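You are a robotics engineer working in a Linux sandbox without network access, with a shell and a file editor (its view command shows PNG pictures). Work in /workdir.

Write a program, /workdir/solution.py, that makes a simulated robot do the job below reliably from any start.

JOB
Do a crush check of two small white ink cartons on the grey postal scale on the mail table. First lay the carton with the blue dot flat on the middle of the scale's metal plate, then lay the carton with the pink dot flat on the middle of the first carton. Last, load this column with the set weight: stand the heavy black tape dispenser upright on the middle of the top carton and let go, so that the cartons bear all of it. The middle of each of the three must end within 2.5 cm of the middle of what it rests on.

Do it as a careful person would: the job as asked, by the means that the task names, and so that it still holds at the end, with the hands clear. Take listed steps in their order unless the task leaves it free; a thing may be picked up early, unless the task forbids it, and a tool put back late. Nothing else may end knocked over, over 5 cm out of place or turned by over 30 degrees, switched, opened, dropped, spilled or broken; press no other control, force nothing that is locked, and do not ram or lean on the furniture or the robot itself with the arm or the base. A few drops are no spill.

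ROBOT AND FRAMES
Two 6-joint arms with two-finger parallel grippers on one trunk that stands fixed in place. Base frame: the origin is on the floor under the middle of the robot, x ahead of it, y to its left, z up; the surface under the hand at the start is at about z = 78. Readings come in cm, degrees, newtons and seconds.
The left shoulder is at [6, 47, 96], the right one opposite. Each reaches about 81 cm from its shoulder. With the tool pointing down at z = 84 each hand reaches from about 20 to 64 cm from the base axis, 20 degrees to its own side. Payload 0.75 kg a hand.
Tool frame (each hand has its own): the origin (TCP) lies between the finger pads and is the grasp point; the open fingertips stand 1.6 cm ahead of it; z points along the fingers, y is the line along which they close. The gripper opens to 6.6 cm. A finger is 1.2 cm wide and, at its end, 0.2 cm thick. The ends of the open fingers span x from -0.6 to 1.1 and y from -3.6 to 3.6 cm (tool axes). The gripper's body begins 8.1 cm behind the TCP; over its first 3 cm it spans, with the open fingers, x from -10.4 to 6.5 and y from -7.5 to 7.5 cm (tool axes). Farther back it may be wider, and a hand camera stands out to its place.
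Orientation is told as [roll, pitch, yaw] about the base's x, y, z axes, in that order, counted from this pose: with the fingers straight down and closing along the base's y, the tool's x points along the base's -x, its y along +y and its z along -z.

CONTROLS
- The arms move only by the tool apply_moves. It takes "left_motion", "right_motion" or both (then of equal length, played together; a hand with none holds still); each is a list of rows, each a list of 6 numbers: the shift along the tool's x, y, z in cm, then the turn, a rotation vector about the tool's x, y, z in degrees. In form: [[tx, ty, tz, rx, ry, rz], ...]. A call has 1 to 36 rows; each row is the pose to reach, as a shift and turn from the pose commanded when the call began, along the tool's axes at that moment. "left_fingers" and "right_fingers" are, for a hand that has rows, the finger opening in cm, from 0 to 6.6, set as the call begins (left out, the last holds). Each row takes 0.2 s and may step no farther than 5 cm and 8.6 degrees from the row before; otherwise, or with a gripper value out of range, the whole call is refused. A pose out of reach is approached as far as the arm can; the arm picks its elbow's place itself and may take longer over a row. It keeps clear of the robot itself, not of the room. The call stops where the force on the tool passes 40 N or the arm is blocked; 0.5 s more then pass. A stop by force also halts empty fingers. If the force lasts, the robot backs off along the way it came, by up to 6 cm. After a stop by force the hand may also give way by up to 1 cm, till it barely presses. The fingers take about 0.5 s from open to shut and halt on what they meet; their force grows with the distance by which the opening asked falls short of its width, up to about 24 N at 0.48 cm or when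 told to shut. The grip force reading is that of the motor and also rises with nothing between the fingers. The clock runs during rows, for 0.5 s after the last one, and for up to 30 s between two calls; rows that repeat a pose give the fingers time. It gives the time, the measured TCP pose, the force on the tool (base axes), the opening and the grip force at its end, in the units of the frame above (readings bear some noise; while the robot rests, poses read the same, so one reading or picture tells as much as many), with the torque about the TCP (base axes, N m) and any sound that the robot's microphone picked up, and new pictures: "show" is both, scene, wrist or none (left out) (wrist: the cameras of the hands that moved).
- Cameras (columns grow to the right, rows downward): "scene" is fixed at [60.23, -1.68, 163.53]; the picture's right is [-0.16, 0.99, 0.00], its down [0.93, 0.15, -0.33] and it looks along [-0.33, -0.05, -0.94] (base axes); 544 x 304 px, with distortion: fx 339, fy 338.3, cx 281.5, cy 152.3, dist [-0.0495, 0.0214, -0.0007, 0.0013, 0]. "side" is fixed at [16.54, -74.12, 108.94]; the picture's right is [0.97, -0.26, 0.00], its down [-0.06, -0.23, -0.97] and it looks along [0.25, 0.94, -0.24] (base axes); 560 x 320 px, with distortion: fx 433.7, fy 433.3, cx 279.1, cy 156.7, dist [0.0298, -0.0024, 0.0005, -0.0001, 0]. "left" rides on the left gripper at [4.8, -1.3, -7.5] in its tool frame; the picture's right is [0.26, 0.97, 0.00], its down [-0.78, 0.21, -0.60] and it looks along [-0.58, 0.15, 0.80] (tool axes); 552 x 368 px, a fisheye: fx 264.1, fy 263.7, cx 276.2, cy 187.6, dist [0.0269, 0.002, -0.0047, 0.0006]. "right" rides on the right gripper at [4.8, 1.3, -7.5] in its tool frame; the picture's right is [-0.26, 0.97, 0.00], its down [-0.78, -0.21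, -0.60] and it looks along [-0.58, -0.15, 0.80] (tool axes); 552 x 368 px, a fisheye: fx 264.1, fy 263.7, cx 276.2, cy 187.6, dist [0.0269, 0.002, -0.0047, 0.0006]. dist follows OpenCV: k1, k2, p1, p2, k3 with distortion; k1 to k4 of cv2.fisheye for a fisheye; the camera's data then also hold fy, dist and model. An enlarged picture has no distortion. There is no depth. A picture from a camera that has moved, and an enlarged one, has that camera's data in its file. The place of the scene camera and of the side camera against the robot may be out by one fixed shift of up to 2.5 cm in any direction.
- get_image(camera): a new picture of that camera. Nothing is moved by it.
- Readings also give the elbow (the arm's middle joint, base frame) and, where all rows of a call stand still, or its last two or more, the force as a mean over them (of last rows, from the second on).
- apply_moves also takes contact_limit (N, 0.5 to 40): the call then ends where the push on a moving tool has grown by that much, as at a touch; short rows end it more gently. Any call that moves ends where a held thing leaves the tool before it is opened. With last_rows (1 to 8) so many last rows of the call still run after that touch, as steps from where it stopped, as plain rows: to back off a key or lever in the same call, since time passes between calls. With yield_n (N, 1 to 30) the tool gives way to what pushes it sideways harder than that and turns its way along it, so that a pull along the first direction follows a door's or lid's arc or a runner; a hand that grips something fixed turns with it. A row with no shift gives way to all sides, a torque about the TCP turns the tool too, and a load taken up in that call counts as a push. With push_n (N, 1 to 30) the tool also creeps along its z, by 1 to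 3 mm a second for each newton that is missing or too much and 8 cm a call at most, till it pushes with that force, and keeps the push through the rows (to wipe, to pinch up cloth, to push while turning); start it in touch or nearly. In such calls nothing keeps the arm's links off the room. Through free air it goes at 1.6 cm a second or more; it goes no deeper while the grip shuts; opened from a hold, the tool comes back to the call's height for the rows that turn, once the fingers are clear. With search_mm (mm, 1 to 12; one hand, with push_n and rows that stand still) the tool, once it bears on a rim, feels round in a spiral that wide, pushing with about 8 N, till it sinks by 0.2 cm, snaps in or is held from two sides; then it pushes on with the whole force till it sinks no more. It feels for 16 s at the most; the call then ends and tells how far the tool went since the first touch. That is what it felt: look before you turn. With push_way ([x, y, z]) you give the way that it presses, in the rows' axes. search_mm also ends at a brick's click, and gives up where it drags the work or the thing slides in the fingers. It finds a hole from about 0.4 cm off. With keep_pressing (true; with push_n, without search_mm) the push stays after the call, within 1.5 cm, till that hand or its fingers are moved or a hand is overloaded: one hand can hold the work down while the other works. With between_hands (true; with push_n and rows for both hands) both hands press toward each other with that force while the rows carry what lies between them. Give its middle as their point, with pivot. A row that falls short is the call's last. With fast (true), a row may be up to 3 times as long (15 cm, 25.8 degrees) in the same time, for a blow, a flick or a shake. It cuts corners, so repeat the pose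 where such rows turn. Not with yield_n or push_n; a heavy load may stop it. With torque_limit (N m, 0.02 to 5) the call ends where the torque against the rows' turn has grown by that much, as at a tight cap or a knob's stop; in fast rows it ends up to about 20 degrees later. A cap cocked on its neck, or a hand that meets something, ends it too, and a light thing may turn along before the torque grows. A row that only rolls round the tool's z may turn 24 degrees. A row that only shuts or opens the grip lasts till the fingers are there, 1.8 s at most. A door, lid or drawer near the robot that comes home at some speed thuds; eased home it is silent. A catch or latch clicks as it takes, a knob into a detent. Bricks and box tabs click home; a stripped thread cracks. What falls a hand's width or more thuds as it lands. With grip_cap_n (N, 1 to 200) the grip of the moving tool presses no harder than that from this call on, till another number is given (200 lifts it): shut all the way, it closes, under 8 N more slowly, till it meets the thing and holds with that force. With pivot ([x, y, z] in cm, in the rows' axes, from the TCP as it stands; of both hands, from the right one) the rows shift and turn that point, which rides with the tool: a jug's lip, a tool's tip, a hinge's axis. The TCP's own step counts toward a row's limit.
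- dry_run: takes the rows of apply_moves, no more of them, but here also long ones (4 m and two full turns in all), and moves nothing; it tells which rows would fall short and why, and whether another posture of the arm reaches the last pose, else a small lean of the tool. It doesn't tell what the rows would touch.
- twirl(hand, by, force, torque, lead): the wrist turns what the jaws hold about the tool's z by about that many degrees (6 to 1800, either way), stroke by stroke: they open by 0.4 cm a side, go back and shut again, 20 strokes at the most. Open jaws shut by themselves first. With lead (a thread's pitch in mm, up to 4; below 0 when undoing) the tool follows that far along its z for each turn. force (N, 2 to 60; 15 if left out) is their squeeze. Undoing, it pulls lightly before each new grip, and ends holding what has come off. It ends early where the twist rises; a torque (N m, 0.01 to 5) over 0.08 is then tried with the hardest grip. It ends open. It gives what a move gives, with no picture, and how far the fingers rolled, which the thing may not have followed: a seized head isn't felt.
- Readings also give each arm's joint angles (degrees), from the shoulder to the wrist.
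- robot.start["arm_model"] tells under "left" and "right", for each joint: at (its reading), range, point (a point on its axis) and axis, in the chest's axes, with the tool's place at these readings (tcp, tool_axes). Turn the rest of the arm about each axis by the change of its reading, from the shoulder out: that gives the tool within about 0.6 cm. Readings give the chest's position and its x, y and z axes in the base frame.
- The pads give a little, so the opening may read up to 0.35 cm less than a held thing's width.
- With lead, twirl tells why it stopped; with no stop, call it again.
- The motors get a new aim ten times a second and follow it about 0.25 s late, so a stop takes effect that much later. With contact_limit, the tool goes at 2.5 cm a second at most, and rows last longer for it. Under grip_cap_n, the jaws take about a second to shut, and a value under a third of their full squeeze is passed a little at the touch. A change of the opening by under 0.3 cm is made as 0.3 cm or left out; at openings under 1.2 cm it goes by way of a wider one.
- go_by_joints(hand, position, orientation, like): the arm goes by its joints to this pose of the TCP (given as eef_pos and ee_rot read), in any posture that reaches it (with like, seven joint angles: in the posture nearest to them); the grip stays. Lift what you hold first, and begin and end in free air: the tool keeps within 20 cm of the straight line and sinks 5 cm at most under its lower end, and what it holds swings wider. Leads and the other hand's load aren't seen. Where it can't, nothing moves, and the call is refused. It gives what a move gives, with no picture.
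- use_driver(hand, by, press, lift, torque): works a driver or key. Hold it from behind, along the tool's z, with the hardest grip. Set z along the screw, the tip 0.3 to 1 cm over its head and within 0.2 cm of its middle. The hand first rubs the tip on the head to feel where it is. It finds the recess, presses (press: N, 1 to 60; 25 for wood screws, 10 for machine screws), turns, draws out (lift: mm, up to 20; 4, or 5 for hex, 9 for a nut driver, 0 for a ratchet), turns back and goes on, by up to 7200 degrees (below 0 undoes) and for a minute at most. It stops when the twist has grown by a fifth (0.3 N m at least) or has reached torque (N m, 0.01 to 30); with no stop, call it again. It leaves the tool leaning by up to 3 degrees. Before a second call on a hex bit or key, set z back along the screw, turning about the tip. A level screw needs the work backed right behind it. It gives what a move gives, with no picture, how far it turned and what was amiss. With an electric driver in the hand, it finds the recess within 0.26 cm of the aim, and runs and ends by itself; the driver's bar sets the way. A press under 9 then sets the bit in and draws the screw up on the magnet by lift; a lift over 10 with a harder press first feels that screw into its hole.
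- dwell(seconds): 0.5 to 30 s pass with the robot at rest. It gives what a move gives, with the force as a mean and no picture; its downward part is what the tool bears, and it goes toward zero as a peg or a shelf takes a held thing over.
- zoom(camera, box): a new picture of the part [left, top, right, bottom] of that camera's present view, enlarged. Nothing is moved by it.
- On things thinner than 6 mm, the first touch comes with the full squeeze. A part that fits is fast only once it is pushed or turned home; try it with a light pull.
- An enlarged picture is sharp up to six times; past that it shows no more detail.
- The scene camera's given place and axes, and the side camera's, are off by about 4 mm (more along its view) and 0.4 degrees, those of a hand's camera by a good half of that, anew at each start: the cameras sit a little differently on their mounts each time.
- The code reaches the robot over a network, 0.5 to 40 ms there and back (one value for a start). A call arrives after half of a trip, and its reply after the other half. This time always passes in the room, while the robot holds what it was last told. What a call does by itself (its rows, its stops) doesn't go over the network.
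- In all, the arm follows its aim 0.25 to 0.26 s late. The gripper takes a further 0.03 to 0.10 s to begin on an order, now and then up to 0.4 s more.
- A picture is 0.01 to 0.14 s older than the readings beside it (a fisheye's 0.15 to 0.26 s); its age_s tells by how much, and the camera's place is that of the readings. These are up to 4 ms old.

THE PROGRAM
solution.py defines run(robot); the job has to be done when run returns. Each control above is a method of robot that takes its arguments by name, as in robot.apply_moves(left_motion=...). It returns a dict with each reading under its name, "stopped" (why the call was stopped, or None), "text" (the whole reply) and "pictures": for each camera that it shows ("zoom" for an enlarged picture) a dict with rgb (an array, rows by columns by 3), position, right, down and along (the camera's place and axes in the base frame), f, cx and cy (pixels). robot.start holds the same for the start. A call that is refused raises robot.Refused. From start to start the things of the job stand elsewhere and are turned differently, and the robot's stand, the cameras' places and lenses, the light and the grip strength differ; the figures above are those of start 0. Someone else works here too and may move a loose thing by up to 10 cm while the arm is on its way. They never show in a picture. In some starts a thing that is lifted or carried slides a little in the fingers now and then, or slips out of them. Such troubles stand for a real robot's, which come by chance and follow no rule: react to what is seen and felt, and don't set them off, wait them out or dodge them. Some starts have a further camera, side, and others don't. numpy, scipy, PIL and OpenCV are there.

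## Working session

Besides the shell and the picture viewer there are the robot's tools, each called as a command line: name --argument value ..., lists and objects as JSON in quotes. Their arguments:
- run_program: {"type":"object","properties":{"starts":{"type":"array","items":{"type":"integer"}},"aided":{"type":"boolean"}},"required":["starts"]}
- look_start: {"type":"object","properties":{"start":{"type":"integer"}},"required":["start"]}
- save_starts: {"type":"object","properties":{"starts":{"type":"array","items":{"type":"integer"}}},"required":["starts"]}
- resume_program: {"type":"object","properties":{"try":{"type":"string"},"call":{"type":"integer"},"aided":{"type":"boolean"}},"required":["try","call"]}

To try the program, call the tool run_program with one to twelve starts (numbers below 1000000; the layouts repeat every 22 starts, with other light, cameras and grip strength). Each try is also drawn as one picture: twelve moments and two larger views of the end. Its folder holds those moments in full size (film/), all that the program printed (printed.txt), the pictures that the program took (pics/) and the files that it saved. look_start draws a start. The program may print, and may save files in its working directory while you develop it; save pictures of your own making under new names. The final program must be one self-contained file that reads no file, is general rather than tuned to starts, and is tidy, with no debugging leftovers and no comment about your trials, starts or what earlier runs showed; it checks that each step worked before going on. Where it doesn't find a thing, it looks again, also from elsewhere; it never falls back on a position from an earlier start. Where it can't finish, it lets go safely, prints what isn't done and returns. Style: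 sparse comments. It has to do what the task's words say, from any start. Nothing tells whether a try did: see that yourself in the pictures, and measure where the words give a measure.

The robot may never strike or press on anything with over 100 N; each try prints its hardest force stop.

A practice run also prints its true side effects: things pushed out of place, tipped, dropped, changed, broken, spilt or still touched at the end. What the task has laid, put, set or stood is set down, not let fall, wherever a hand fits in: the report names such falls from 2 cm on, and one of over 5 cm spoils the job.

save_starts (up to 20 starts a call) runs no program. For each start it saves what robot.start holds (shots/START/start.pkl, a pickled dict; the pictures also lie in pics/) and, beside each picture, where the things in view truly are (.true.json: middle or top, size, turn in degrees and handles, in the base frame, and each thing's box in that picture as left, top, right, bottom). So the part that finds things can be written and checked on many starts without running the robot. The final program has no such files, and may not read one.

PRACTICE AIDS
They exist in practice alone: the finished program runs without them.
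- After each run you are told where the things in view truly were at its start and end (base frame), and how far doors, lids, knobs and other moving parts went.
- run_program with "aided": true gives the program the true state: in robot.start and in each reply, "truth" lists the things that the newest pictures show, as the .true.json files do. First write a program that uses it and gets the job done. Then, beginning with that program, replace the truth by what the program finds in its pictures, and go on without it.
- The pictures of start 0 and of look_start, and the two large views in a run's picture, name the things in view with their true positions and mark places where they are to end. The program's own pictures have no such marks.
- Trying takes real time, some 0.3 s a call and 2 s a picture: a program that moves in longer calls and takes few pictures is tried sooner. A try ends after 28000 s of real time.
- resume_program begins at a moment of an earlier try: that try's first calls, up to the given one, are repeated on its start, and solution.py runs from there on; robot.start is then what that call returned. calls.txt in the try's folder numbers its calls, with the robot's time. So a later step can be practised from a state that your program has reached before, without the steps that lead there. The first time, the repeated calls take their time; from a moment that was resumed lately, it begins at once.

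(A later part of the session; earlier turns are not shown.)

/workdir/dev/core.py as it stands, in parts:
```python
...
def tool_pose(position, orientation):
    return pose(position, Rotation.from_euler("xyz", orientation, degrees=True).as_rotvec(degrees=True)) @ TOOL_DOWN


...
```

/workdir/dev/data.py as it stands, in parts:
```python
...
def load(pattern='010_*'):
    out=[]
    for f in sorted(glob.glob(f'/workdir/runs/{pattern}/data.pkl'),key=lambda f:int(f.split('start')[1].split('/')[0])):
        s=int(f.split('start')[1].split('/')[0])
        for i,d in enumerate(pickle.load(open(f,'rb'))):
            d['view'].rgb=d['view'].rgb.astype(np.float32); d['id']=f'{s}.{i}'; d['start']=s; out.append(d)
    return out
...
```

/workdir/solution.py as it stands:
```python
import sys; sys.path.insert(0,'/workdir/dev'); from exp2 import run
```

```bash
cd /workdir; cat src/g_*.py
```

```text
# ---------------------------------------------------------------- the job

WORK_AREA = (24, 70, -48, 38)
FROM_SCENE = (5, 5, 0.7, 0.7, 0.7, 20)
FROM_HAND = (5, 5, 1.5, 3, 3, 20)


def round_about(T, size):
    x, y = T[:2, 3]
    return x - size, x + size, y - size, y + size


def turned_like(thing, T, like):
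    """A carton looks the same from both ends."""
    return T @ flat(0, 0, 0, 180) if isinstance(thing, Carton) and T[:3, 0] @ like[:3, 0] < 0 else T


class Job:
    def __init__(self, robot):
        self.link, self.room = Link(robot), Room()
        self.arms = [Arm(self.link, side) for side in ("left", "right")]
        self.scene, self.scene_shift = View(robot.start["pictures"]["scene"]), np.eye(4)
        self.stacker, self.move, self.failed = None, None, []

    # -- getting about

    def drawn_in(self, arm, T, points):
        """The pose, moved as far as needed into reach and off the machines."""
        T = pose((min(0, self.room.back - 1.5 - apply(T, points)[:, 0].max()), 0, 0)) @ T
        for _ in range(3):
            stretch = arm.stretch(T)
            T = pose(unit(stretch * (1, 1, 0)) * min(0, REACH - np.linalg.norm(stretch))) @ T
        return T

    def crossing(self, arm, target):
        """Both ends of the lowest clear level way from above the tool to above the target."""
        points = arm.open_hand
        if arm.load:
            hull = arm.load.hull(2)
            points = np.vstack([points, apply(arm.held, hull), apply(arm.held, hull - UP * arm.load.droop)])
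        for level in np.arange(max(arm.tool[2, 3], target[2, 3]), 115, 0.5):
            start, end = (self.drawn_in(arm, raised(T, level - T[2, 3]), points) for T in (arm.tool, target))
            swept = np.vstack([apply(T, points) for T in between(start, end, np.linspace(0, 1, 3 + int(apart(start, end) / 2)))])
            if min(self.room.distance(swept, arm.load).min(), swept[:, 2].min() - TABLE) > 2.2:
                return [start, end]
        raise Setback(f"no clear way for the {arm.side} hand")

    def travel(self, arm, target):
        way = self.crossing(arm, target)
        if arm.load:
            arm.move(way, 2.0)
            if not arm.grips():
                raise Setback(f"the {arm.load.name} has slipped")
        else:
            arm.move(way + [self.drawn_in(arm, target, arm.open_hand)], 3.5)

    def hover(self, arm, hold, thing):
        """Go above and behind a hold, where the hand's camera has the whole thing in view."""
        height = thing.look_height + 5
        back = unit(hold[:3, 0] * (1, 1, 0)) * (1.5 + height * np.hypot(*hold[:2, 2]) / abs(hold[2, 2]))
        T = pose(back + UP * height) @ hold
        while self.room.distance(apply(T, arm.open_hand)).min() < 2:
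            T = raised(T, 1)
        self.work_with(arm)
        self.travel(arm, T)

    def park(self, arms):
        for arm in arms:
            rest = fingers_at(25, 45 * np.sign(arm.shoulder[1]), 103, 0, 0)
            if apart(arm.tool, rest) > 5:
                arm.anchor()
                high = self.drawn_in(arm, raised(arm.tool, max(0, 101 - arm.tool[2, 3])), arm.open_hand)
                arm.move([high, rest], 4)

    def work_with(self, arm):
        self.park([other for other in self.arms if other is not arm])
        arm.anchor()

    # -- looking

    def spot(self, view, thing, area):
        """A sure sighting of the thing within the area, on the table or on another thing; or None."""
        places = [(area, TABLE)]
        if view.near and thing is not self.room.scale:
            places += [(round_about(other.pose, other.size[0] / 2 + 3), other.top()[2, 3]) for other in self.room.bearers(thing)]
        best = None
        for place, z in sorted(places, key=lambda place: 0 if thing.pose is None else abs(place[1] - thing.pose[2, 3])):
            seen = search(view, thing, place, z, FROM_HAND if view.near else FROM_SCENE)
            if seen and seen.quality > (best.quality if best else thing.sure):
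                best = seen
                if best.quality > thing.sure + 0.15:
                    break
        return best

    def overviews(self):
        """Sets of views of the table: first from the scene camera, then from the hands."""
        x0, x1, y0, y1 = WORK_AREA
        self.park(self.arms)
        views = []
        for y in np.linspace(y0, y1 - 42, 3):
            box = self.scene.box_round(apply(inv(self.scene_shift), box_points((x0, y, TABLE), (x1, y + 42, TABLE + 6), 99)), 0)
            if box:
                views.append(View(self.link.picture("scene", box)))
                views[-1].move(self.scene_shift)
        yield views
        left, right = self.arms
        for arm, x, y, heading in ((left, 32, 0, -10), (left, 40, 16, -20), (right, 32, -20, 0), (right, 42, -8, 20),
                                   (right, 44, -28, 10), (right, 22, -16, 20), (left, 22, 6, -25), (left, 28, 24, -10)):
            self.work_with(arm)
            self.travel(arm, fingers_at(x, y, 99, heading, 0))
            yield [arm.look()]

    def resting(self, view, thing, T):
        """Where a thing seen from afar must be on its line of sight to rest on something."""
        if thing is self.room.scale:
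            return levelled(T, TABLE)
        sight = T[:3, 3] - view.position
        for z in sorted([TABLE] + [other.top()[2, 3] for other in self.room.bearers(thing)], reverse=True):
            point = view.position + sight * (z - view.position[2]) / sight[2]
            if abs(self.room.floor(thing, point) - z) < 0.5:
                return flat(*point, yaw_of(T))
        return levelled(T, TABLE)

    def survey(self, needed):
        """Look for all lost things till the needed ones are found."""
        for views in self.overviews():
            for thing in self.room.things:
                sightings = [(seen, view) for view in views if thing.lost and (seen := self.spot(view, thing, WORK_AREA))]
                if sightings:
                    seen, view = max(sightings, key=lambda pair: pair[0].quality * pair[0].shown)
                    thing.pose, thing.lost = self.resting(view, thing, seen.pose), False
            if not any(thing.lost for thing in needed):
                return
        raise Setback("not found: " + ", ".join(thing.name for thing in needed if thing.lost))

    def find_plate(self):
        """Measure the scale from close by, which also tells the scene camera's true place."""
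        room, scale = self.room, self.room.scale
        arm = min(self.arms, key=lambda arm: np.linalg.norm(arm.shoulder - scale.pose[:3, 3]))
        room.bound()
        self.work_with(arm)
        for x, z in ((-13, 17), (-15, 21), (-10, 20)):
            self.travel(arm, scale.pose @ fingers_at(x, 0, z, 0, 0))
            view = arm.look()
            seen = self.spot(view, scale, round_about(scale.pose @ pose((-12, 0, 0)), 12))
            if seen and apart(seen.pose, scale.pose) < 7:
                break
        else:
            scale.lost = True
            raise Setback("the scale is not where it seemed to be")
        measured = levelled(arm.straighten(view, seen.pose, yaw_of(scale.pose)))
        self.scene_shift = pose((measured - scale.pose)[:3, 3] * (1, 1, 0))
        for thing in room.others(scale):
            thing.pose = self.scene_shift @ thing.pose
        scale.pose, self.stacker = measured, arm
        room.bound()

    @staticmethod
    def measured(arm, view, thing, seen):
        """The pose of a thing seen from close by. It corrects the hand's error at the same time."""
        T = turned_like(thing, seen.pose, thing.pose)
        unmoved = apart(T, thing.pose) < 2.5 and abs(wrapped(yaw_of(T) - yaw_of(thing.pose))) < 9
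        T = arm.straighten(view, T, yaw_of(thing.pose) if unmoved else None)
        return T if tilt_of(T) > 7 else levelled(T)

    def inspect(self, arm, thing):
        """Find the thing from the hand above it, and its neighbours in the same picture."""
        room, view = self.room, arm.look()
        seen = self.spot(view, thing, round_about(thing.pose, 14))
        if seen is None:
            thing.lost = True
            raise Setback(f"the {thing.name} is not where it was")
        thing.pose = self.measured(arm, view, thing, seen)
        scale = room.scale
        bare = view.without(apply(other.pose, other.hull()) for other in room.others(scale))
        seen = fit(bare, scale, scale.pose, scale.pose, (1, 1, 0.3, 0.7, 0.7, 2))
        if seen.shown > 0.3 and seen.rim > 0.75 and apart(seen.pose, scale.pose) < 2.5:
            room.correct(scale, levelled(seen.pose), but=thing)
        for other in room.loose():
            if other is not thing and not other.lost and apart(other.pose, thing.pose) < 22 and not room.above(other):
                self.refresh(view, other)

    @staticmethod
    def refresh(view, thing):
        seen = fit(view, thing, thing.pose, thing.pose, (1, 1, 0.3, 0.7, 0.7, 2))
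        if seen.shown > 0.6 and seen.quality < thing.sure:
            seen = search(view, thing, round_about(thing.pose, 12), thing.pose[2, 3], (5, 5, 0.5, 1, 1, 20))
        if seen and seen.shown > 0.3 and seen.quality > thing.sure + 0.1:
            thing.pose = levelled(turned_like(thing, seen.pose, thing.pose))

    @staticmethod
    def measure_load(arm, view):
        """Find where the held thing now sits in the fingers. False if the picture doesn't tell."""
        thing = arm.load
        guesses = [raised(arm.tool @ pose(turn=(0, turn, 0)) @ arm.held, -slid)
                   for turn in (0, 12, -12, 25, -25) for slid in np.arange(0, thing.lip - 0.5, 0.7)]
        seen = best_fit(view, thing, guesses, (1, 1, 1, 6, 6, 2))
        if seen is None or seen.quality < thing.sure:
            return False
        arm.held = inv(arm.tool) @ seen.pose
        return True

    def check_support(self, arm, thing):
        """Look past the held thing at the carton that is to bear it."""
        room, support, view = self.room, self.room.support(thing), arm.look()
        self.measure_load(arm, view)
        view = view.without([apply(arm.tool @ arm.held, thing.hull())])
        seen = best_fit(view, support, near(support.pose), (2, 2, 1, 3, 3, 5), 0.3)
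        if seen is None or seen.quality < support.sure:
            seen = search(view, support, round_about(support.pose, 12), support.pose[2, 3], FROM_HAND)
        if seen is None or seen.quality < support.sure:
            return
        T = self.measured(arm, view, support, seen)
        if apart(T, support.pose) < 1.5:
            room.correct(room.scale, pose((T - support.pose)[:3, 3]) @ room.scale.pose, but=thing)
        support.pose = T
        if not room.seated(support):
            raise Setback(f"the {support.name} has shifted")

    # -- handling

    def planner(self, arms):
        return Planner(self.room, arms, self.stacker, self.failed)

    def plan(self, arm=None):
        """The next move, by the arm that is already there unless the other does it much better."""
        move = self.planner(self.arms).next_move()
        if move is None:
            for thing in self.room.loose():
                thing.lost = not self.room.above(thing)
            raise Setback(f"no way to take the {self.room.loose()[0].name}")
        if arm not in (None, move.arm):
            own = self.planner([arm]).next_move()
            if own and own.cost < move.cost + 2.5:
                return own
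        return move

    def approach(self):
        """Bring a hand over the next thing, and settle the move by what is seen from there."""
        move = self.plan()
        for _ in range(4):
            arm, thing = move.arm, move.thing
            hold = thing.pose @ move.grip
            self.hover(arm, hold, thing)
            self.inspect(arm, thing)
            if not self.room.loose():
                return None
            move = self.plan(arm)
            if move.arm is arm and move.thing is thing and apart(thing.pose @ move.grip, hold) < 5:
                return move
        raise Setback(f"no steady view of the {thing.name}")

    def look_closely(self, arm, thing):
        view = arm.look(apply(thing.pose, thing.hull()))
        seen = best_fit(view, thing, near(thing.pose), (2, 2, 1, 2, 2, 4))
        if seen is None or seen.quality < thing.sure - 0.1 or apart(seen.pose, thing.pose) > 1.2:
            raise Setback(f"the {thing.name} has shifted")
        thing.pose = self.measured(arm, view, thing, seen)

    def line_up(self, move):
        """Look closely from just above the hold. Gives the tool's pose there."""
        arm, thing = move.arm, move.thing
        above = raised(thing.pose @ move.grip, thing.look_height)
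        arm.move(self.crossing(arm, raised(above, 2)) + [above], 1.5)
        arm.settle(above, (0.5, 0.3, 0.5))
        self.look_closely(arm, thing)
        return thing.pose @ move.grip

    def take(self, move):
        arm, thing, target = move.arm, move.thing, self.line_up(move)
        lip = thing.lip - apply(move.grip, TIP)[2]
        arm.settle(raised(target, lip + 0.8), (0.4, 0.12, 0.4))
        for height in np.arange(lip - 0.9, -1, -1.4).clip(0):
            arm.move([raised(target, height)], 0.6, learn=height > 0)
            if arm.tool[2, 3] - target[2, 3] - height > 0.65:
                self.failed.append(target)
                raise Setback(f"the fingers are held up at the {thing.name}")
        arm.settle(target, (0.4, 0.25, 0.25), 2)
        self.look_closely(arm, thing)
        held = inv(arm.tool) @ thing.pose
        arm.fingers(0)
        if not arm.grips():
            self.failed.append(target)
            raise Setback(f"the fingers missed the {thing.name}")
        arm.load, arm.held, self.move = thing, held, move
        arm.move([raised(arm.tool, 2)], 0.7)

    def set_down(self, move):
        arm, thing, room = move.arm, move.thing, self.room
        support = room.support(thing) if move.kind == "stack" else None
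        if isinstance(support, Carton):
            over = raised(move.goal @ inv(arm.held), 2)
            self.travel(arm, pose(-over[:3, 1] * np.sign(arm.shoulder[1]) * (11 + 2 * thing.droop)) @ over)
            self.check_support(arm, thing)
        goal = flat(*support.top()[:3, 3], yaw_of(move.goal)) if support else move.goal
        self.travel(arm, raised(goal @ inv(arm.held), 2))
        view = arm.look()
        clear = 1.2 if self.measure_load(arm, view) else thing.lip - 0.6
        if support is room.scale:
            seen = fit(view.without([apply(arm.tool @ arm.held, thing.hull())]), support, support.pose, support.pose, (1, 1, 0.5, 2, 2, 2))
            if seen.rim > 0.8 and seen.shown > 0.1:
                arm.straighten(view, seen.pose, yaw_of(support.pose))
        target = goal @ inv(arm.held)
        arm.move([raised(target, max(clear, arm.tool[2, 3] - target[2, 3])), raised(target, clear)], 0.7)
        arm.settle(raised(target, clear), (0.3, 0.3, 9), 3)
        if not arm.touch_down(target, 2.0):
            move.tries += 2
            if isinstance(support, Carton):
                support.lost = True
            raise Setback(f"nothing bears the {thing.name}")
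        self.let_go(arm)
        if support:
            self.hover(arm, target, thing)
            self.inspect(arm, thing)

    def let_go(self, arm):
        thing, rests = arm.load, levelled(arm.tool @ arm.held)
        arm.ease()
        arm.fingers(FULL_OPEN)
        thing.pose, thing.fell, arm.load = levelled(rests, self.room.floor(thing, rests[:3, 3])), False, None
        arm.move([raised(arm.tool, thing.look_height)], 0.7)

    def slide(self, move):
        arm, thing, target = move.arm, move.thing, self.line_up(move)
        arm.fingers(0)
        arm.move([raised(target, 1.0)], 0.7)
        if not arm.touch_down(target, 1.8):
            raise Setback(f"the fingertips did not meet the {thing.name}")
        pressing = raised(target, arm.tool[2, 3] - target[2, 3] - 0.5)
        shift = pose((move.goal - thing.pose)[:3, 3] * (1, 1, 0))
        arm.move([shift @ pressing], 0.7, learn=False)
        thing.pose = shift @ thing.pose
        arm.move([raised(arm.tool, 3)], 1)
        arm.fingers(FULL_OPEN)

    def put_aside(self, arm):
        thing = arm.load
        thing.pose = levelled(arm.tool @ arm.held)
        self.move = self.planner([arm]).relay(thing, self.room.support(thing), [(0, inv(arm.held), arm)])
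        if self.move is None:
            self.lower_and_let_go(arm)
        else:
            self.set_down(self.move)

    def lower_and_let_go(self, arm):
        thing = arm.load
        arm.touch_down(raised(arm.tool, TABLE - (arm.tool @ arm.held)[2, 3]), 2.0)
        self.let_go(arm)
        thing.lost = True

    # -- the whole

    def advance(self):
        """Do one step. True when the column stands."""
        room, move = self.room, self.move
        if move and move.arm.load:
            move.tries += 1
            if move.tries < 3 and (move.kind != "stack" or room.seated(room.support(move.thing))):
                self.set_down(move)
            else:
                self.put_aside(move.arm)
        if self.stacker is None:
            self.survey([room.scale])
            self.find_plate()
        if any(thing.lost for thing in room.layers):
            self.survey(room.layers)
        move = self.approach() if room.loose() else None
        if move is None:
            return True
        print(f"{move.kind}: {move.thing.name}, {move.arm.side} hand")
        if move.kind == "slide":
            self.slide(move)
        else:
            self.take(move)
            self.set_down(move)
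        return False

    def recover(self):
        """Get the hands into free air, knowing what they hold."""
        for arm in self.arms:
            thing = arm.load
            if thing and not arm.grips():
                if arm.pinches():
                    self.lower_and_let_go(arm)
                else:
                    thing.pose, thing.lost, thing.fell, arm.load = levelled(arm.tool @ arm.held, TABLE), True, True, None
            if arm.load is None and arm.pinches():
                arm.fingers(FULL_OPEN)
            if arm.tool[2, 3] < 99:
                arm.move([self.drawn_in(arm, raised(arm.tool, 2 if arm.load else 6), arm.open_hand)], 1.0)
                arm.anchor()
            if arm.load is None and arm.read("opening") < FULL_OPEN - 0.1:
                arm.fingers(FULL_OPEN)

    def work(self):
        trouble, setbacks = False, 0
        for _ in range(40):
            try:
                if trouble:
                    self.recover()
                trouble = False
                if self.advance():
                    return
            except Setback as setback:
                print(setback)
                trouble, setbacks = True, setbacks + 1
                if setbacks > 14:
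                    return

    def finish(self):
        """Empty the hands, take them clear and tell how far the job got."""
        steps = [self.recover] if self.room.loose() else []
        for arm in self.arms:
            steps += [lambda arm=arm: arm.load and self.put_aside(arm), lambda arm=arm: arm.load and self.lower_and_let_go(arm),
                      lambda arm=arm: arm.load or self.park([arm])]
        for step in steps:
            try:
                step()
            except Setback as setback:
                print(setback)
        loose = self.room.loose()
        print("not done: " + ", ".join(f"the {thing.name} is not in place" for thing in loose) if loose else "done")


def run(robot):
    job = Job(robot)
    try:
        job.work()
    finally:
        job.finish()
```

```bash
cd /workdir; cat src/d_find.py; cat dev/wrap.py dev/exp2.py dev/lg.sh; ls runs; ls runs/011* | head -30
```

```text
# ---------------------------------------------------------------- finding things

class Plan:
    """A view resampled on a level plane, as seen from straight above."""
    cell = 0.25

    def __init__(self, view, z, area):
        self.xs, self.ys = np.arange(area[0], area[1], self.cell), np.arange(area[2], area[3], self.cell)
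        x, y = np.meshgrid(self.xs, self.ys, indexing="ij")
        pixels = view.project(np.stack([x, y, np.full_like(x, z)], -1))
        self.rgb, self.seen = view.colours(pixels), view.shows(pixels)

    def mean(self, image, inside, yaw=0.0):
        x, y = np.mgrid[-24:25, -24:25] * self.cell
        c, s = np.cos(np.radians(yaw)), np.sin(np.radians(yaw))
        kernel = inside(c * x + s * y, c * y - s * x).astype(np.float32)
        return cv2.filter2D(image, -1, kernel / kernel.sum())

    @staticmethod
    def best_turn(score, yaws):
        scores = np.array([score(yaw) for yaw in yaws])
        return scores.max(0), yaws[scores.argmax(0)]

    def peaks(self, score, count, least):
        score = np.where(self.seen, score, -1).astype(np.float32)
        for _ in range(count):
            i, j = np.unravel_index(score.argmax(), score.shape)
            if score[i, j] < least:
                return
            yield i, j
            cv2.circle(score, (int(j), int(i)), int(4 / self.cell), -1, -1)


class Trace:
    """The edges of a thing at a pose, with the picture's contrast across them."""

    def __init__(self, view, thing, T, reach):
        groups = thing.edges(apply(inv(T), view.position))

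        def joined(value):
            return np.concatenate([value(g) for g in groups])

        points = joined(lambda g: g.points)
        pixels = view.project(apply(T, points))
        ahead = view.project(apply(T, points + 0.05 * joined(lambda g: g.tangents))) - pixels
        out = view.project(apply(T, points + 0.05 * joined(lambda g: g.outward))) - pixels
        ahead = unit(ahead)
        normals = ahead[:, ::-1] * (1, -1)
        normals *= np.sign((normals * out).sum(1))[:, None]
        keep = view.shows(pixels)
        self.all_names = joined(lambda g: np.full(len(g.points), g.name))
        self.names, self.points, self.pixels, self.normals = (a[keep] for a in (self.all_names, points, pixels, normals))
        self.weights = joined(lambda g: np.full(len(g.points), g.weight))[keep]
        if not keep.any():
            return
        inner = joined(lambda g: np.tile(g.inner, (len(g.points), 1)))[keep]
        self.offsets = np.arange(-np.ceil(reach) - 1, np.ceil(reach) + 1.1, 0.5)
        across = self.pixels[:, None] + self.normals[:, None] * self.offsets[:, None]
        colours = np.mean([view.colours(across + k * ahead[keep][:, None]) for k in (-2, -1, 0, 1, 2)], 0)
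        step = colours[:, :-4] - colours[:, 4:]
        self.offsets = self.offsets[2:-2]
        signed = (step * inner[:, None]).sum(-1)
        contrast = np.where(inner.any(1)[:, None], signed, np.linalg.norm(step, axis=-1) / 1.7)
        self.contrast = contrast / (colours.mean((1, 2))[:, None] + 60) * view.shows(across[:, 2:-2])

    def nearest(self, reach):
        """Offset and contrast of the most likely edge across each point."""
        c = self.contrast
        peak = (c[:, 1:-1] >= c[:, :-2]) & (c[:, 1:-1] >= c[:, 2:])
        merit = np.sqrt(np.maximum(c[:, 1:-1], 0)) * peak * np.exp(-0.7 * (self.offsets[1:-1] / reach) ** 2)
        rows, k = np.arange(len(c)), merit.argmax(1) + 1
        a, b, d = c[rows, k - 1], c[rows, k], c[rows, k + 1]
        fine = np.clip(0.25 * (d - a) / (2 * b - a - d + 1e-9), -0.5, 0.5)
        return self.offsets[k] + fine, b * (merit.max(1) > 0)


class Sighting:
    """A fitted pose, with the share of the thing's edges that the picture bears out."""

    def __init__(self, view, thing, T):
        self.pose = T
        close = max(1.0, 0.07 * view.pixels_per_cm(T[:3, 3]))
        trace = Trace(view, thing, T, 3 * close)
        self.quality = self.mark = self.rim = self.tint = self.shown = 0.0
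        if len(trace.points) < 20:
            return
        offsets, contrast = trace.nearest(3 * close)
        good = (abs(offsets) < close) * np.clip(contrast / 0.02, 0, 1)
        self.mark, self.rim = (good[trace.names == n].sum() / max(12, (trace.names == n).sum()) for n in ("mark", "rim"))
        self.shown = len(trace.points) / len(trace.all_names)
        self.tint = thing.tint(view, T)
        self.quality = self.mark * self.rim * self.tint


def fit(view, thing, start, prior, slack):
    """Pull the pose onto the picture's edges. `slack` is how far each of its six values may leave the prior."""
    T = start
    for reach in thing.reaches:
        reach = max(2.0, reach * view.pixels_per_cm(T[:3, 3]))
        trace = Trace(view, thing, T, reach)
        if len(trace.points) < 20:
            break
        offsets, contrast = trace.nearest(reach)
        trust = trace.weights * np.clip(contrast / 0.05, 0, 1)
        moved = [view.project(apply(nudged(T, 0.01 * e), trace.points)) - trace.pixels for e in np.eye(6)]
        J = np.stack([(m * trace.normals).sum(1) / 0.01 for m in moved], 1)
        hold = 1 / np.square(slack)
        step = np.zeros(6)
        for width in (0.6, 0.4, 0.3, 0.25):
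            w = trust / (1 + ((offsets - J @ step) / (width * reach)) ** 2) ** 2 / max(1.0, reach / 3) ** 2
            step = np.linalg.solve((J.T * w) @ J + np.diag(hold), (J.T * w) @ offsets + hold * difference(prior, T))
        T = nudged(T, step)
    return Sighting(view, thing, T)


def best_fit(view, thing, guesses, slack, least_shown=0.0, z=None):
    """The best of the fits from several guesses, or None. With z, the thing is expected level at that height."""
    best = None
    for guess in guesses:
        seen = fit(view, thing, guess, guess if z is None else levelled(guess, z), slack)
        if seen.shown > least_shown and (best is None or seen.quality > best.quality + 0.03):
            best = seen
            if best.quality > thing.certain:
                break
    return best


def near(T):
    return [pose(shift) @ T for shift in np.vstack([np.zeros(3), 0.5 * np.eye(3), -0.5 * np.eye(3)])]


def search(view, thing, area, z, slack):
    """The best sighting of a thing that stands at height z within area (x0, x1, y0, y1), or None."""
    plan = Plan(view, z + thing.mark_height, area)
    score, yaws = thing.likeness(plan)
    guesses = (guess for i, j in plan.peaks(score, 3, max(0.012, 0.3 * (score * plan.seen).max()))
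               for guess in thing.guesses(view, flat(plan.xs[i], plan.ys[j], z, yaws[i, j]), slack))
    seen = best_fit(view, thing, guesses, slack, 0.45, z)
    if seen and 0.3 < seen.quality < thing.certain:
        return best_fit(view, thing, near(seen.pose), slack, 0.45, z)
    return seen


"""dev wrapper: logs what the core does, next to the truth where there is any"""
import sys,time,pickle,traceback,builtins
import numpy as np, core
from core import *
from util import tpose
np.set_printoptions(precision=2,suppress=True,linewidth=200)
TN={'blue carton':'cyan ink box','pink carton':'magenta ink box','tape dispenser':'tape dispenser','scale':'postal scale pan'}
LOG=[None]; ST={'n':0,'truth':{}, 'depth':0,'t':0}
def log(*a): print(*a,file=LOG[0],flush=True)
def ps(T): return 'None' if T is None else f"({T[0,3]:.1f},{T[1,3]:.1f},{T[2,3]:.1f} y{yaw_of(T):.0f} t{tilt_of(T):.1f})"
def tr(name):
    t=ST['truth'].get(TN.get(name))
    if not t: return ''
    T=tpose(t); return f" TRUE({T[0,3]:.1f},{T[1,3]:.1f},{T[2,3]:.1f} y{yaw_of(T):.0f} t{t.get('tilt',0)})@{t['_n']}"
def hook(owner,name,after=None,before=None):
    f=getattr(owner,name)
    def g(*a,**k):
        if before: before(*a,**k)
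        r=f(*a,**k)
        if after: after(r,*a,**k)
        return r
    setattr(owner,name,g)
def called(r,link,name,**k):
    ST['n']+=1; ST['t']=link.now['time']
    for t in r.get('truth',[]) or []: t['_n']=ST['n']; ST['truth'][t['name']]=t
    side='left' if 'left_motion' in k or k.get('hand')=='left' or k.get('camera')=='left' else 'right'
    if name in('zoom','get_image'): log(f"  #{ST['n']} {name} {k}"); return
    n=link.now
    log(f"  #{ST['n']} {n['time']:.1f}s {side[0]} {len(k.get(side+'_motion',[]))}r {np.array(n[side+'_eef_pos'])} F{np.array(n[side+'_ft_force'])} o{n[side+'_opening']:.2f}",r['stopped'] or '', *[l for l in r['text'].split('\n') if 'sound' in l.lower() or 'hear' in l.lower() or 'as far' in l])
def searching(*a,**k): ST['depth']+=1
def searched(r,view,thing,area,z,*a,**k):
    ST['depth']-=1
    log(f"    search {thing.name} z{z:.1f}:",'None' if r is None else f"{ps(r.pose)} m{r.mark:.2f} r{r.rim:.2f} s{r.shown:.2f}",tr(thing.name))
def fitted(r,view,thing,*a,**k):
    if ST['depth']==0 and getattr(thing,'name','') in TN: log(f"    fit {thing.name}: {ps(r.pose)} m{r.mark:.2f} r{r.rim:.2f} s{r.shown:.2f}",tr(thing.name))
def bestfitted(r,view,thing,*a,**k):
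    ST['depth']-=1
    if ST['depth']==0: log(f"    best {thing.name}:",'None' if r is None else f"{ps(r.pose)} m{r.mark:.2f} r{r.rim:.2f} t{r.tint:.1f} s{r.shown:.2f}",tr(thing.name))
def planned(m,job,*a):
    T=m.grip; tip=apply(T,TIP)
    log(f"plan {m.kind} {m.thing.name} {m.arm.side} x{tip[0]:.1f} z{tip[2]:.1f} p{np.degrees(np.arccos(-T[2,2])):.0f} h{yaw_of(T@TOOL_DOWN):.0f} c{m.cost:.1f} from {ps(m.thing.pose)} to {ps(m.goal)}")
VIEWS=[]
def looked(v,arm,*a):
    VIEWS.append(dict(n=ST['n'],side=arm.side,tool=arm.tool,axes=v.axes,position=v.position,opening=arm.read('opening'),load=arm.load and arm.load.name,held=arm.held,truth=dict(ST['truth']),poses={t.name:t.pose for t in JOB[0].room.things}))
JOB=[None]
def install():
    hook(Link,'call',called); hook(core,'search',searched,searching); hook(core,'fit',fitted); hook(core,'best_fit',bestfitted,searching); hook(Job,'plan',planned); hook(Arm,'look',looked)
    hook(Job,'__init__',lambda r,job,*a: JOB.__setitem__(0,job))
    hook(Arm,'straighten',lambda r,arm,*a: log('    error',arm.side,arm.error[3:],'->',ps(r),'mount',arm.mount[:3,3],f'{arm.mount_quality:.2f}'))
    hook(Job,'measure_load',lambda r,arm,*a: log('    load',r,'moved',(arm.held-ST['held'])[:3,3],turn_of(arm.held@inv(ST['held']))),lambda arm,*a: ST.__setitem__('held',arm.held)); Job.measure_load=staticmethod(Job.measure_load)
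    hook(Arm,'touch_down',lambda r,arm,target,*a: log('    touch',r,f'{arm.tool[2,3]-target[2,3]:.2f}','miss',arm.miss(target),'lag',arm.lag.round(1).tolist()))
    hook(Arm,'fingers',None,lambda arm,o,**k: log('  fingers',o))
    for n in ('survey','find_plate','approach','line_up','take','set_down','slide','recover','check_support','put_aside','lower_and_let_go','finish'):
        hook(Job,n,None,lambda *a,n=n,**k: log(n.upper()))
    core.print=lambda *a: (log('PRINT',*a),builtins.print(*a))
def run(robot):
    LOG[0]=open('log.txt','w'); ST.update(n=0,truth={},depth=0); VIEWS.clear()
    if not getattr(core,'_hooked',0): install(); core._hooked=1
    for t in robot.start.get('truth',[]) or []: t['_n']=0; ST['truth'][t['name']]=t
    t0=time.time()
    try: core.run(robot)
    except Exception: traceback.print_exc(limit=-3); log(traceback.format_exc())
    pickle.dump(VIEWS,open('views.pkl','wb'))
    log(f"real {time.time()-t0:.0f}s"); LOG[0].close()
from util import *
import wrap
def run(robot):
    job=Job(robot); room=job.room; L,R=job.arms; G={}
    def upd():
        for t in job.link.now.get('truth',[]):
            for k,n in NAMES.items():
                if t['name']==n: G[k]=t
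    upd(); next(job.overviews()); upd()
    for th,k in zip(room.things,('scale','blue','pink','disp')): th.pose=tpose(G[k]); th.lost=False
    room.bound(); job.stacker=L; D=room.layers[2]; arm=R
    def report(tag):
        job.link.picture('right'); upd(); t=G['disp']
        print(f"  {tag} t{job.link.now['time']:.1f} tipz {apply(arm.tool,TIP)[2]-78:.2f} F{np.array(arm.read('ft_force'))} o{arm.read('opening')} g{arm.read('grip_force')} | tilt {t['tilt']} foot {t.get('foot_top_z')}")
    for x,z,p,steps in HOLDS:
      try:
        print('hold',x,z,p)
        grip=fingers_at(x,0,z,0,p); job.hover(arm,D.pose@grip,D); job.inspect(arm,D)
        target=job.line_up(Move('relay',arm,D,grip,None,0))
        arm.settle(raised(target,4.3-z+.8),(.4,.12,.4)); arm.move([target],.6); arm.settle(target,(.4,.25,.25),2)
        arm.fingers(0); base=arm.tool
        for dy,h,pace in steps:
            arm.move([pose((0,dy,h))@base],pace); report(f'y{dy} up{h} pace{pace}')
        arm.move([raised(tpose(G['disp'])@inv(levelled(tpose(G['disp']),78)),0)@base if 0 else raised(arm.tool,1.2-(G['disp']['foot_top_z'][0]-78))],.4)
        arm.touch_down(base,1); arm.ease()
      except Setback as e: print(str(e)[:90]); report('stop')
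      arm.fingers(6.6); arm.move([raised(arm.tool,6)],1); arm.anchor()
HOLDS=[(0.4,0.7,12,[(0,3,.3),(0,7,.3),(-8,7,1),(0,7,2)]),(0.4,0.7,12,[(0,1.5,.3),(0,3,.3),(0,6,2)]),(0.4,0.7,12,[(0,2,.7),(0,3.5,.3)]),(0.4,0.7,12,[(0,2,.7),(0,3.5,2)])]
#!/bin/sh
# lg.sh RUN START from to : log lines between call numbers
f=$(ls -d /workdir/runs/$(printf %03d $1)_start$2)/log.txt
awk -v a=$3 -v b=$4 '/^  #/{n=substr($1,2)+0} n>=a&&n<=b' $f | sed -E 's/ +/ /g; s/\[ /[/g; s/ \]/]/g; s/; the commanded pose.*//; s/\(the readings are[^)]*\)//; s/tape dispenser/disp/g; s/ carton//g; s/ mount.*//; s/ lag \[.*//; s/\{.camera.: //' | cut -c1-150
003_start0
004_start0
005_start0
006_start16
007_start21
008_start1
009_start1
010_start11
010_start12
010_start17
010_start19
010_start2
010_start31
010_start34
010_start37
010_start4
010_start6
011_start1
011_start2
011_start4
012_start0
013_start1
013_start2
014_start0
014_start1
runs/011_start1:
calls.txt
film
film.png
log.txt
pics
printed.txt
solution.py
views.pkl

runs/011_start2:
calls.txt
film
film.png
log.txt
pics
printed.txt
solution.py
views.pkl

runs/011_start4:
calls.txt
film
film.png
log.txt
pics
printed.txt
solution.py
views.pkl
```

```bash
cd /workdir; grep -n "PRINT" runs/011_start1/log.txt | cut -c1-140 | head -40; grep -n "PRINT" runs/011_start2/log.txt | cut -c1-140| head -30
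```

```text
37:PRINT relay: blue carton, right hand
79:PRINT stack: blue carton, left hand
85:PRINT the blue carton has shifted
106:PRINT slide: blue carton, left hand
135:PRINT stack: blue carton, left hand
183:PRINT stack: pink carton, left hand
236:PRINT relay: tape dispenser, right hand
255:PRINT the right arm stopped: stopped in row 6 (right hand): the held thing left the tool; the commanded pose is now the measured one
284:PRINT relay: tape dispenser, right hand
306:PRINT the right arm stopped: stopped in row 11 (right hand): the held thing left the tool; the commanded pose is now the measured one
335:PRINT relay: tape dispenser, right hand
354:PRINT the right arm stopped: stopped in row 8 (right hand): the held thing left the tool; the commanded pose is now the measured one
382:PRINT relay: tape dispenser, right hand
409:PRINT the right arm stopped: stopped in row 3 (right hand): the force on the tool passed its limit at 40 N (the readings are from after 
412:PRINT the right arm stopped: stopped in row 6 (right hand): the force on the tool passed its limit at 40 N (the readings are from after 
418:PRINT the right arm stopped: stopped in row 5 (right hand): the force on the tool passed its limit at 40 N (the readings are from after 
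424:PRINT the right arm stopped: stopped in row 6 (right hand): the force on the tool passed its limit at 40 N (the readings are from after 
431:PRINT the right arm stopped: stopped in row 5 (right hand): the held thing left the tool; the commanded pose is now the measured one
453:PRINT stack: tape dispenser, left hand
466:PRINT the tape dispenser has shifted
477:PRINT stack: tape dispenser, left hand
492:PRINT the tape dispenser has shifted
503:PRINT stack: tape dispenser, left hand
516:PRINT the tape dispenser has shifted
527:PRINT stack: tape dispenser, left hand
540:PRINT the tape dispenser has shifted
551:PRINT stack: tape dispenser, left hand
564:PRINT the tape dispenser has shifted
575:PRINT stack: tape dispenser, left hand
589:PRINT the tape dispenser has shifted
594:PRINT not done: the tape dispenser is not in place
35:PRINT stack: blue carton, left hand
84:PRINT slide: pink carton, right hand
121:PRINT relay: tape dispenser, right hand
140:PRINT the right arm stopped: stopped in row 20 (right hand): the held thing left the tool; the commanded pose is now the measured one
169:PRINT relay: tape dispenser, right hand
182:PRINT the tape dispenser has shifted
193:PRINT relay: tape dispenser, right hand
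207:PRINT the tape dispenser has shifted
218:PRINT relay: tape dispenser, right hand
231:PRINT the tape dispenser has shifted
242:PRINT relay: tape dispenser, right hand
255:PRINT the tape dispenser has shifted
266:PRINT relay: tape dispenser, right hand
279:PRINT the tape dispenser has shifted
290:PRINT relay: tape dispenser, right hand
304:PRINT the tape dispenser has shifted
315:PRINT relay: tape dispenser, right hand
328:PRINT the tape dispenser has shifted
339:PRINT relay: tape dispenser, right hand
352:PRINT the tape dispenser has shifted
363:PRINT relay: tape dispenser, right hand
376:PRINT the tape dispenser has shifted
387:PRINT relay: tape dispenser, right hand
401:PRINT the tape dispenser has shifted
412:PRINT relay: tape dispenser, right hand
427:PRINT the tape dispenser has shifted
438:PRINT relay: tape dispenser, right hand
451:PRINT the tape dispenser has shifted
462:PRINT relay: tape dispenser, right hand
475:PRINT the tape dispenser has shifted
```

```bash
cd /workdir; sed -n 222,310p runs/011_start1/log.txt | sed -E 's/ +/ /g; s/\[ /[/g; s/ \]/]/g; s/; the commanded pose.*//; s/tape dispenser/disp/g; s/ carton//g; s/ mount.*//; s/ lag \[.*//' | cut -c1-170; python3 -c "
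import json;d=json.load(open('shots/1/pics/000_scene.true.json'));print([x for x in (d if isinstance(d,list) else d['things']) if 'disp' in x['name']])"
```

```text
 #98 174.3s l 7r [48.35 19.46 95.53] F[15.1 -10.7 0.1] o6.59 
 #99 get_image {'camera': 'left'}
 search pink z84.7: (52.4,16.5,84.7 y-33 t0.9) m1.00 r1.00 s1.00 TRUE(52.5,16.4,84.7 y-31 t0)@99
 error left [1.68 -2.28 -0.6] -> (52.5,16.7,84.7 y-33 t0.0)
 fit scale: (51.2,17.4,77.8 y-1 t0.1) m0.00 r0.98 s0.24 TRUE(51.0,17.0,78.0 y0 t0)@99
APPROACH
plan relay disp right x0.4 z0.7 p12 h0 c1.9 from (36.7,-21.1,78.2 y-2 t0.0) to (39.8,-0.5,78.0 y0 t0.0)
 #100 178.8s l 15r [25.15 45.04 104.95] F[9.8 -2.4 3.7] o6.59 
 #101 183.3s r 20r [33.38 -20.89 90.84] F[1.9 2. 8.] o6.59 
 #102 get_image {'camera': 'right'}
 search disp z78.0: (36.9,-20.8,77.9 y-0 t0.6) m0.92 r0.91 s0.92 TRUE(37.1,-21.3,78.0 y0 t0)@102
 error right [-2.21 1.35 -2.43] -> (36.8,-20.8,77.8 y-2 t0.0)
 fit scale: (51.4,17.5,77.8 y-1 t0.0) m0.00 r0.00 s0.00 TRUE(51.0,17.0,78.0 y0 t0)@102
plan relay disp right x0.4 z0.7 p12 h0 c1.9 from (36.8,-20.8,77.8 y-2 t0.0) to (39.8,-0.5,78.0 y0 t0.0)
PRINT relay: disp, right hand
TAKE
LINE_UP
 #103 187.5s r 12r [37.17 -20.9 85.65] F[1. 2.8 6.5] o6.59 
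 #104 zoom {'camera': 'right', 'box': [78, 0, 414, 269]}
 best disp: (36.8,-20.7,78.0 y-2 t0.4) m0.95 r0.96 t1.0 s0.95 TRUE(37.1,-21.3,78.0 y0 t0)@104
 error right [-2.02 1.04 -2.38] -> (36.8,-20.7,78.0 y-2 t0.0)
 #105 188.9s r 4r [37.23 -20.79 84.55] F[-9.7 -10.3 3.9] o6.59 
 #106 190.4s r 5r [37.28 -20.5 83.12] F[1.3 2.4 6.] o6.59 
 #107 192.0s r 5r [37.31 -20.75 81.64] F[2.6 2.4 7.2] o6.59 
 #108 193.5s r 5r [37.4 -20.79 80.34] F[3.1 2.1 5.9] o6.59 
 #109 zoom {'camera': 'right', 'box': [0, 0, 456, 362]}
 best disp: (36.7,-20.6,78.1 y-2 t0.6) m0.50 r0.77 t1.0 s0.83 TRUE(37.1,-21.3,78.0 y0 t0)@109
 error right [-2.44 0.64 -2.13] -> (36.7,-20.6,78.1 y-2 t0.0)
 fingers 0
 #110 195.6s r 5r [37.37 -20.75 80.32] F[0. -1.2 6.] o5.78 
 #111 197.2s r 5r [36.87 -21.21 80.93] F[-1. -1.4 -18.1] o5.78 
SET_DOWN
 #112 198.9s r 17r [37.42 -20.36 84.59] F[10. 10.4 0.2] o1.55 stopped in row 6 (right hand): the held thing left the tool
PRINT the right arm stopped: stopped in row 6 (right hand): the held thing left the tool
RECOVER
LOWER_AND_LET_GO
 #113 200.0s r 3r [37.44 -20.6 84.43] F[5.4 6.4 6.2] o1.53 
 #114 201.1s r 3r [37.55 -20.46 84.42] F[-2.8 -5.6 12.2] o1.53 
 #115 202.2s r 3r [37.59 -20.42 84.38] F[-11.4 -14.2 26.4] o1.53 
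 touch True 4.11 miss [-1.04 -0.17 -3.98]
 #116 203.0s r 1r [37.55 -20.47 84.5] F[12.9 13.3 -10.3] o1.53 
 fingers 6.6
 #117 204.9s r 5r [37.75 -20.39 85.23] F[9.5 10. -3.2] o6.57 
 #118 207.8s r 12r [37.67 -20.48 92.14] F[-0.7 -1.4 -9.4] o6.57 
 #119 210.6s r 11r [37.68 -20.44 98.82] F[-1.1 -0.8 -9.1] o6.57 
 #120 211.3s r 0r [37.46 -20.65 99.02] F[-8.9 -8.4 -6.2] o6.57 
SURVEY
 #121 214.3s r 12r [25.41 -44.95 104.46] F[11.1 2.6 3.8] o6.57 
 #122 zoom {'camera': 'scene', 'box': [81, 26, 300, 237]}
 #123 zoom {'camera': 'scene', 'box': [123, 76, 354, 304]}
 #124 zoom {'camera': 'scene', 'box': [171, 131, 413, 304]}
 search disp z78.0: (38.8,-21.5,78.3 y-174 t0.0) m0.87 r0.53 s1.00 TRUE(36.7,-21.4,78.0 y-0 t0)@124
 search disp z78.0: (38.8,-22.3,78.0 y179 t0.2) m0.68 r0.62 s1.00 TRUE(36.7,-21.4,78.0 y-0 t0)@124
 search disp z78.0: (53.3,-23.7,77.9 y96 t0.1) m0.64 r0.16 s0.89 TRUE(36.7,-21.4,78.0 y-0 t0)@124
APPROACH
plan relay disp right x0.4 z0.7 p12 h180 c1.7 from (38.7,-21.7,78.0 y-174 t0.0) to (39.8,-0.5,78.0 y-180 t0.0)
 #125 224.9s r 19r [34.83 -22.15 90.77] F[3.4 1.6 6.8] o6.57 
 #126 get_image {'camera': 'right'}
 search disp z78.0: (36.6,-21.0,78.0 y-3 t0.8) m0.95 r0.93 s0.76 TRUE(36.7,-21.4,78.0 y-0 t0)@126
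 error right [-1.76 1.11 -2.12] -> (36.5,-20.8,78.0 y-3 t0.0)
 fit scale: (51.4,17.5,77.8 y-1 t0.0) m0.00 r0.00 s0.00 TRUE(51.0,17.0,78.0 y0 t0)@126
plan relay disp right x0.4 z0.7 p12 h0 c1.9 from (36.5,-20.8,78.0 y-3 t0.0) to (39.8,-0.5,78.0 y0 t0.0)
PRINT relay: disp, right hand
TAKE
LINE_UP
 #127 228.9s r 12r [36.95 -20.76 85.8] F[2.9 2. 6.4] o6.57 
 #128 zoom {'camera': 'right', 'box': [74, 0, 414, 269]}
 best disp: (36.4,-20.7,78.0 y-2 t0.4) m0.93 r0.94 t1.0 s0.95 TRUE(36.7,-21.4,78.0 y-0 t0)@128
 error right [-2.18 1.11 -2.4] -> (36.4,-20.8,78.0 y-3 t0.0)
 #129 230.3s r 4r [36.95 -20.93 84.6] F[1.9 3.7 7.4] o6.57 
 #130 231.4s r 3r [36.81 -20.96 84.56] F[3.8 1.7 -0.9] o6.57 
 #131 232.6s r 3r [37.26 -20.62 84.86] F[-7.2 -6.5 -3.5] o6.57 
 #132 233.7s r 3r [36.91 -21.03 84.55] F[8. 7.3 -2.1] o6.57 
 #133 235.2s r 5r [36.78 -20.9 82.93] F[3.5 0.7 7.] o6.57 
 #134 236.8s r 5r [36.96 -20.85 81.67] F[2.1 4.3 6.4] o6.57 
 #135 238.3s r 5r [36.92 -20.89 80.24] F[3.2 2.3 6.7] o6.57 
 #136 zoom {'camera': 'right', 'box': [0, 0, 459, 364]}
 best disp: (36.3,-20.7,78.1 y-3 t0.6) m0.42 r0.80 t1.0 s0.83 TRUE(36.7,-21.4,78.0 y-0 t0)@136
 error right [-2.46 0.63 -2.16] -> (36.3,-20.8,78.1 y-3 t0.0)
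 fingers 0
 #137 240.4s r 5r [36.9 -20.89 80.21] F[-3.9 -3.5 5.8] o5.78 
 #138 241.9s r 5r [36.62 -21.13 80.71] F[-2. -0.6 -18.2] o5.78 
SET_DOWN
 #139 245.2s r 17r [38.79 -8.71 84.05] F[6.8 8.2 0.5] o0.84 stopped in row 11 (right hand): the held thing left the tool
PRINT the right arm stopped: stopped in row 11 (right hand): the held thing left the tool
RECOVER
LOWER_AND_LET_GO
 #140 246.3s r 3r [38.84 -8.69 83.95] F[6.4 8.6 6.4] o0.82 
 #141 247.4s r 3r [38.87 -8.63 83.84] F[-3.1 -6.2 6.5] o0.80 
[{'name': 'tape dispenser', 'centre': [37.1, -21.3, 81.6], 'size': [15.0, 5.8, 7.2], 'yaw': -180.0, 'tilt': 0, 'foot_top_z': [78.0, 85.2], 'box': [203, 97, 258, 144]}]
```

```bash
cd /workdir; sed -n 105,114p runs/011_start1/calls.txt | cut -c1-200; ls runs/011_start1/film; cat runs/014_start1/printed.txt | cut -c1-150; cat dev/mp.py
```

```text
105 188.9 s apply_moves
106 190.4 s apply_moves
107 192.0 s apply_moves
108 193.5 s apply_moves
109 193.5 s zoom
110 195.6 s apply_moves
111 197.2 s apply_moves
112 198.9 s apply_moves
113 200.0 s apply_moves
114 201.1 s apply_moves
00_0s.png
01_36s.png
02_58s.png
03_83s.png
04_108s.png
05_142s.png
06_167s.png
07_211s.png
08_270s.png
09_336s.png
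10_397s.png
11_474s.png
hold 0.4 0.7 12
  y0 up3 pace0.3 t27.2 tipz 2.40 F[ -0.9  -0.8 -17.5] o5.78 g33.2 | tilt 2 foot [79.5, 87.2]
  y0 up7 pace0.3 t32.1 tipz 7.61 F[ -0.6  -0.6 -17.7] o5.78 g33.5 | tilt 0 foot [84.9, 92.2]
  y-8 up7 pace1 t35.1 tipz 7.94 F[ 13.6  10.9 -10.3] o5.78 g32.6 | tilt 1 foot [85.1, 92.5]
  y0 up7 pace2 t37.2 tipz 7.51 F[-11.4 -11.5  -6.8] o5.78 g32.8 | tilt 0 foot [84.8, 92.1]
hold 0.4 0.7 12
  y0 up1.5 pace0.3 t66.0 tipz 1.29 F[  0.6  -0.3 -17.5] o5.78 g33.4 | tilt 2 foot [78.4, 86.0]
  y0 up3 pace0.3 t69.1 tipz 3.71 F[  3.1   2.6 -14.4] o5.78 g32.9 | tilt 0 foot [81.0, 88.2]
  y0 up6 pace2 t70.5 tipz 6.62 F[ -1.1  -1.1 -17.2] o5.78 g32.9 | tilt 0 foot [83.8, 91.1]
hold 0.4 0.7 12
  y0 up2 pace0.7 t96.8 tipz 1.72 F[ -1.1  -2.3 -18.2] o5.78 g33.0 | tilt 1 foot [79.0, 86.5]
  y0 up3.5 pace0.3 t99.9 tipz 4.15 F[ -2.1  -1.1 -18.1] o5.78 g33.1 | tilt 0 foot [81.5, 88.7]
hold 0.4 0.7 12
  y0 up2 pace0.7 t125.2 tipz 1.74 F[ -2.2  -1.5 -17.7] o5.78 g32.7 | tilt 1 foot [78.9, 86.5]
  y0 up3.5 pace2 t126.5 tipz 4.07 F[ -0.6  -1.6 -16.9] o5.78 g32.8 | tilt 0 foot [81.4, 88.6]
import sys,glob,cv2,re
from cam import tile
def pictures(run):
    run=glob.glob(f'/workdir/runs/{int(run):03d}_*')[0]
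    calls=[int(l.split()[0]) for l in open(run+'/calls.txt') if re.search('zoom|get_image',l)]
    files=sorted((f for f in glob.glob(run+'/pics/*.png') if not f.split('/')[-1].startswith('000')),key=lambda f:int(f.split('/')[-1].split('_')[0]))
    return run,dict(zip(calls,files))
if __name__=='__main__':
    ims=[]
    for a in sys.argv[2:]:
        r,n=a.split(':'); im=cv2.imread(pictures(r)[1][int(n)]); k=min(1,520/im.shape[1],400/im.shape[0]); im=cv2.resize(im,None,fx=k,fy=k,interpolation=cv2.INTER_AREA); cv2.putText(im,a,(4,16),0,.5,(0,255,255),1); ims.append(im)
    cv2.imwrite('/workdir/dev/m1.png',tile(ims,int(sys.argv[1])))
```

```bash
cd /workdir; cat > dev/exp3.py <<'E'
from util import *
STEPS=[(2,3),(2,3),(2,3),(2,3)]
def run(robot):
    now=dict(robot.start); print([k for k in now if k in('arm_model','pictures','truth')])
    def tool(): return tool_pose(now['right_eef_pos'],now['right_ee_rot'])
    for h,n in STEPS:
        up=tool()[2,:3]
        r=robot.apply_moves(right_motion=[list(up*h*k/n)+[0,0,0] for k in range(1,n+1)],show='wrist'); now.update(r)
        t=[t for t in r.get('truth',[]) if t['name']=='tape dispenser']
        print(f"t{now['time']:.1f} {now['right_eef_pos']} F{now['right_ft_force']} o{now['right_opening']} g{now['right_grip_force']}",r['stopped'],t and (t[0]['tilt'],t[0]['foot_top_z']))
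E
echo "import sys; sys.path.insert(0,'/workdir/dev'); from exp3 import run" > solution.py; cat dev/util.py
```

```text
import json,glob,pickle,numpy as np,cv2,sys
from core import *
from cam import tile
np.set_printoptions(precision=2,suppress=True,linewidth=200)
NAMES={'blue':'cyan ink box','pink':'magenta ink box','disp':'tape dispenser','scale':'postal scale pan'}
def things(): return {'blue':Carton('blue',(-1.,0,1.)),'pink':Carton('pink',(1.,-1.,0.)),'disp':Dispenser('disp'),'scale':Scale('scale')}
def tpose(t):
    n=t['name']
    if 'ink' in n: return flat(*t['centre'][:2],t['centre'][2]-1.2,t['yaw']-90)
    if 'disp' in n: return flat(*t['centre'][:2],t['centre'][2]-3.6,t['yaw']+180)
    return flat(*t['top'][:2],78,t['yaw']+90)
def truth(s):
    T={}
    for f in glob.glob(f'/workdir/shots/{s%22}/pics/*.true.json')+glob.glob(f'/workdir/shots/{s%22+22}/pics/*.true.json'):
        for t in json.load(open(f))['things']: T[t['name']]=t
    return {k:tpose(T[n]) for k,n in NAMES.items()}
def draw(im,view,thing,T,k=1):
    tr=Trace(view,thing,T,3)
    for p,n in zip(tr.pixels,tr.names):
        cv2.circle(im,(int(((p[0]+.5)*k-.5)*16),int(((p[1]+.5)*k-.5)*16)),14,{'mark':(0,0,255),'rim':(0,200,0)}.get(n,(255,0,255)),-1,cv2.LINE_AA,4)
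    return im
def img(pic,k=1): return cv2.resize(np.ascontiguousarray(pic['rgb'][:,:,::-1]),None,fx=k,fy=k,interpolation=cv2.INTER_CUBIC)
def err(T,G,sym=False):
    d=difference(T,G)
    if sym and abs(d[5])+abs(d[4])+abs(d[3])>90: d=difference(T@flat(0,0,0,180),G)
    return d
class Group(Thing):
    def __init__(s,parts,O): s.parts=[(t,inv(O)@T) for t,T in parts]
    def edges(s,eye):
        out=[]
        for t,T in s.parts:
            for g in t.edges(apply(inv(T),eye)):
                out.append(Edges(g.name,apply(T,g.points),g.tangents@T[:3,:3].T,g.outward@T[:3,:3].T,g.inner,g.weight))
        return out
def fingers(view,tool,opening=6.6):
    for s in(-1,1):
        o=opening/2
        pts=[(x,s*(o+y),z) for x0,x1,y0,y1,z in [(-0.6,0.9,0,0.3,1.6),(-2.9,3.0,0.4,2.7,-4.0),(-2.5,2.5,0.5,2.7,-7)] for x in(x0,x1) for y in (y0,y1)]
        view.hide(apply(tool,pts))
def toolpose(st,h): return pose(st[h+'_eef_pos'],Rotation.from_euler('xyz',st[h+'_ee_rot'],degrees=True).as_rotvec(degrees=True))@TOOL_DOWN
```

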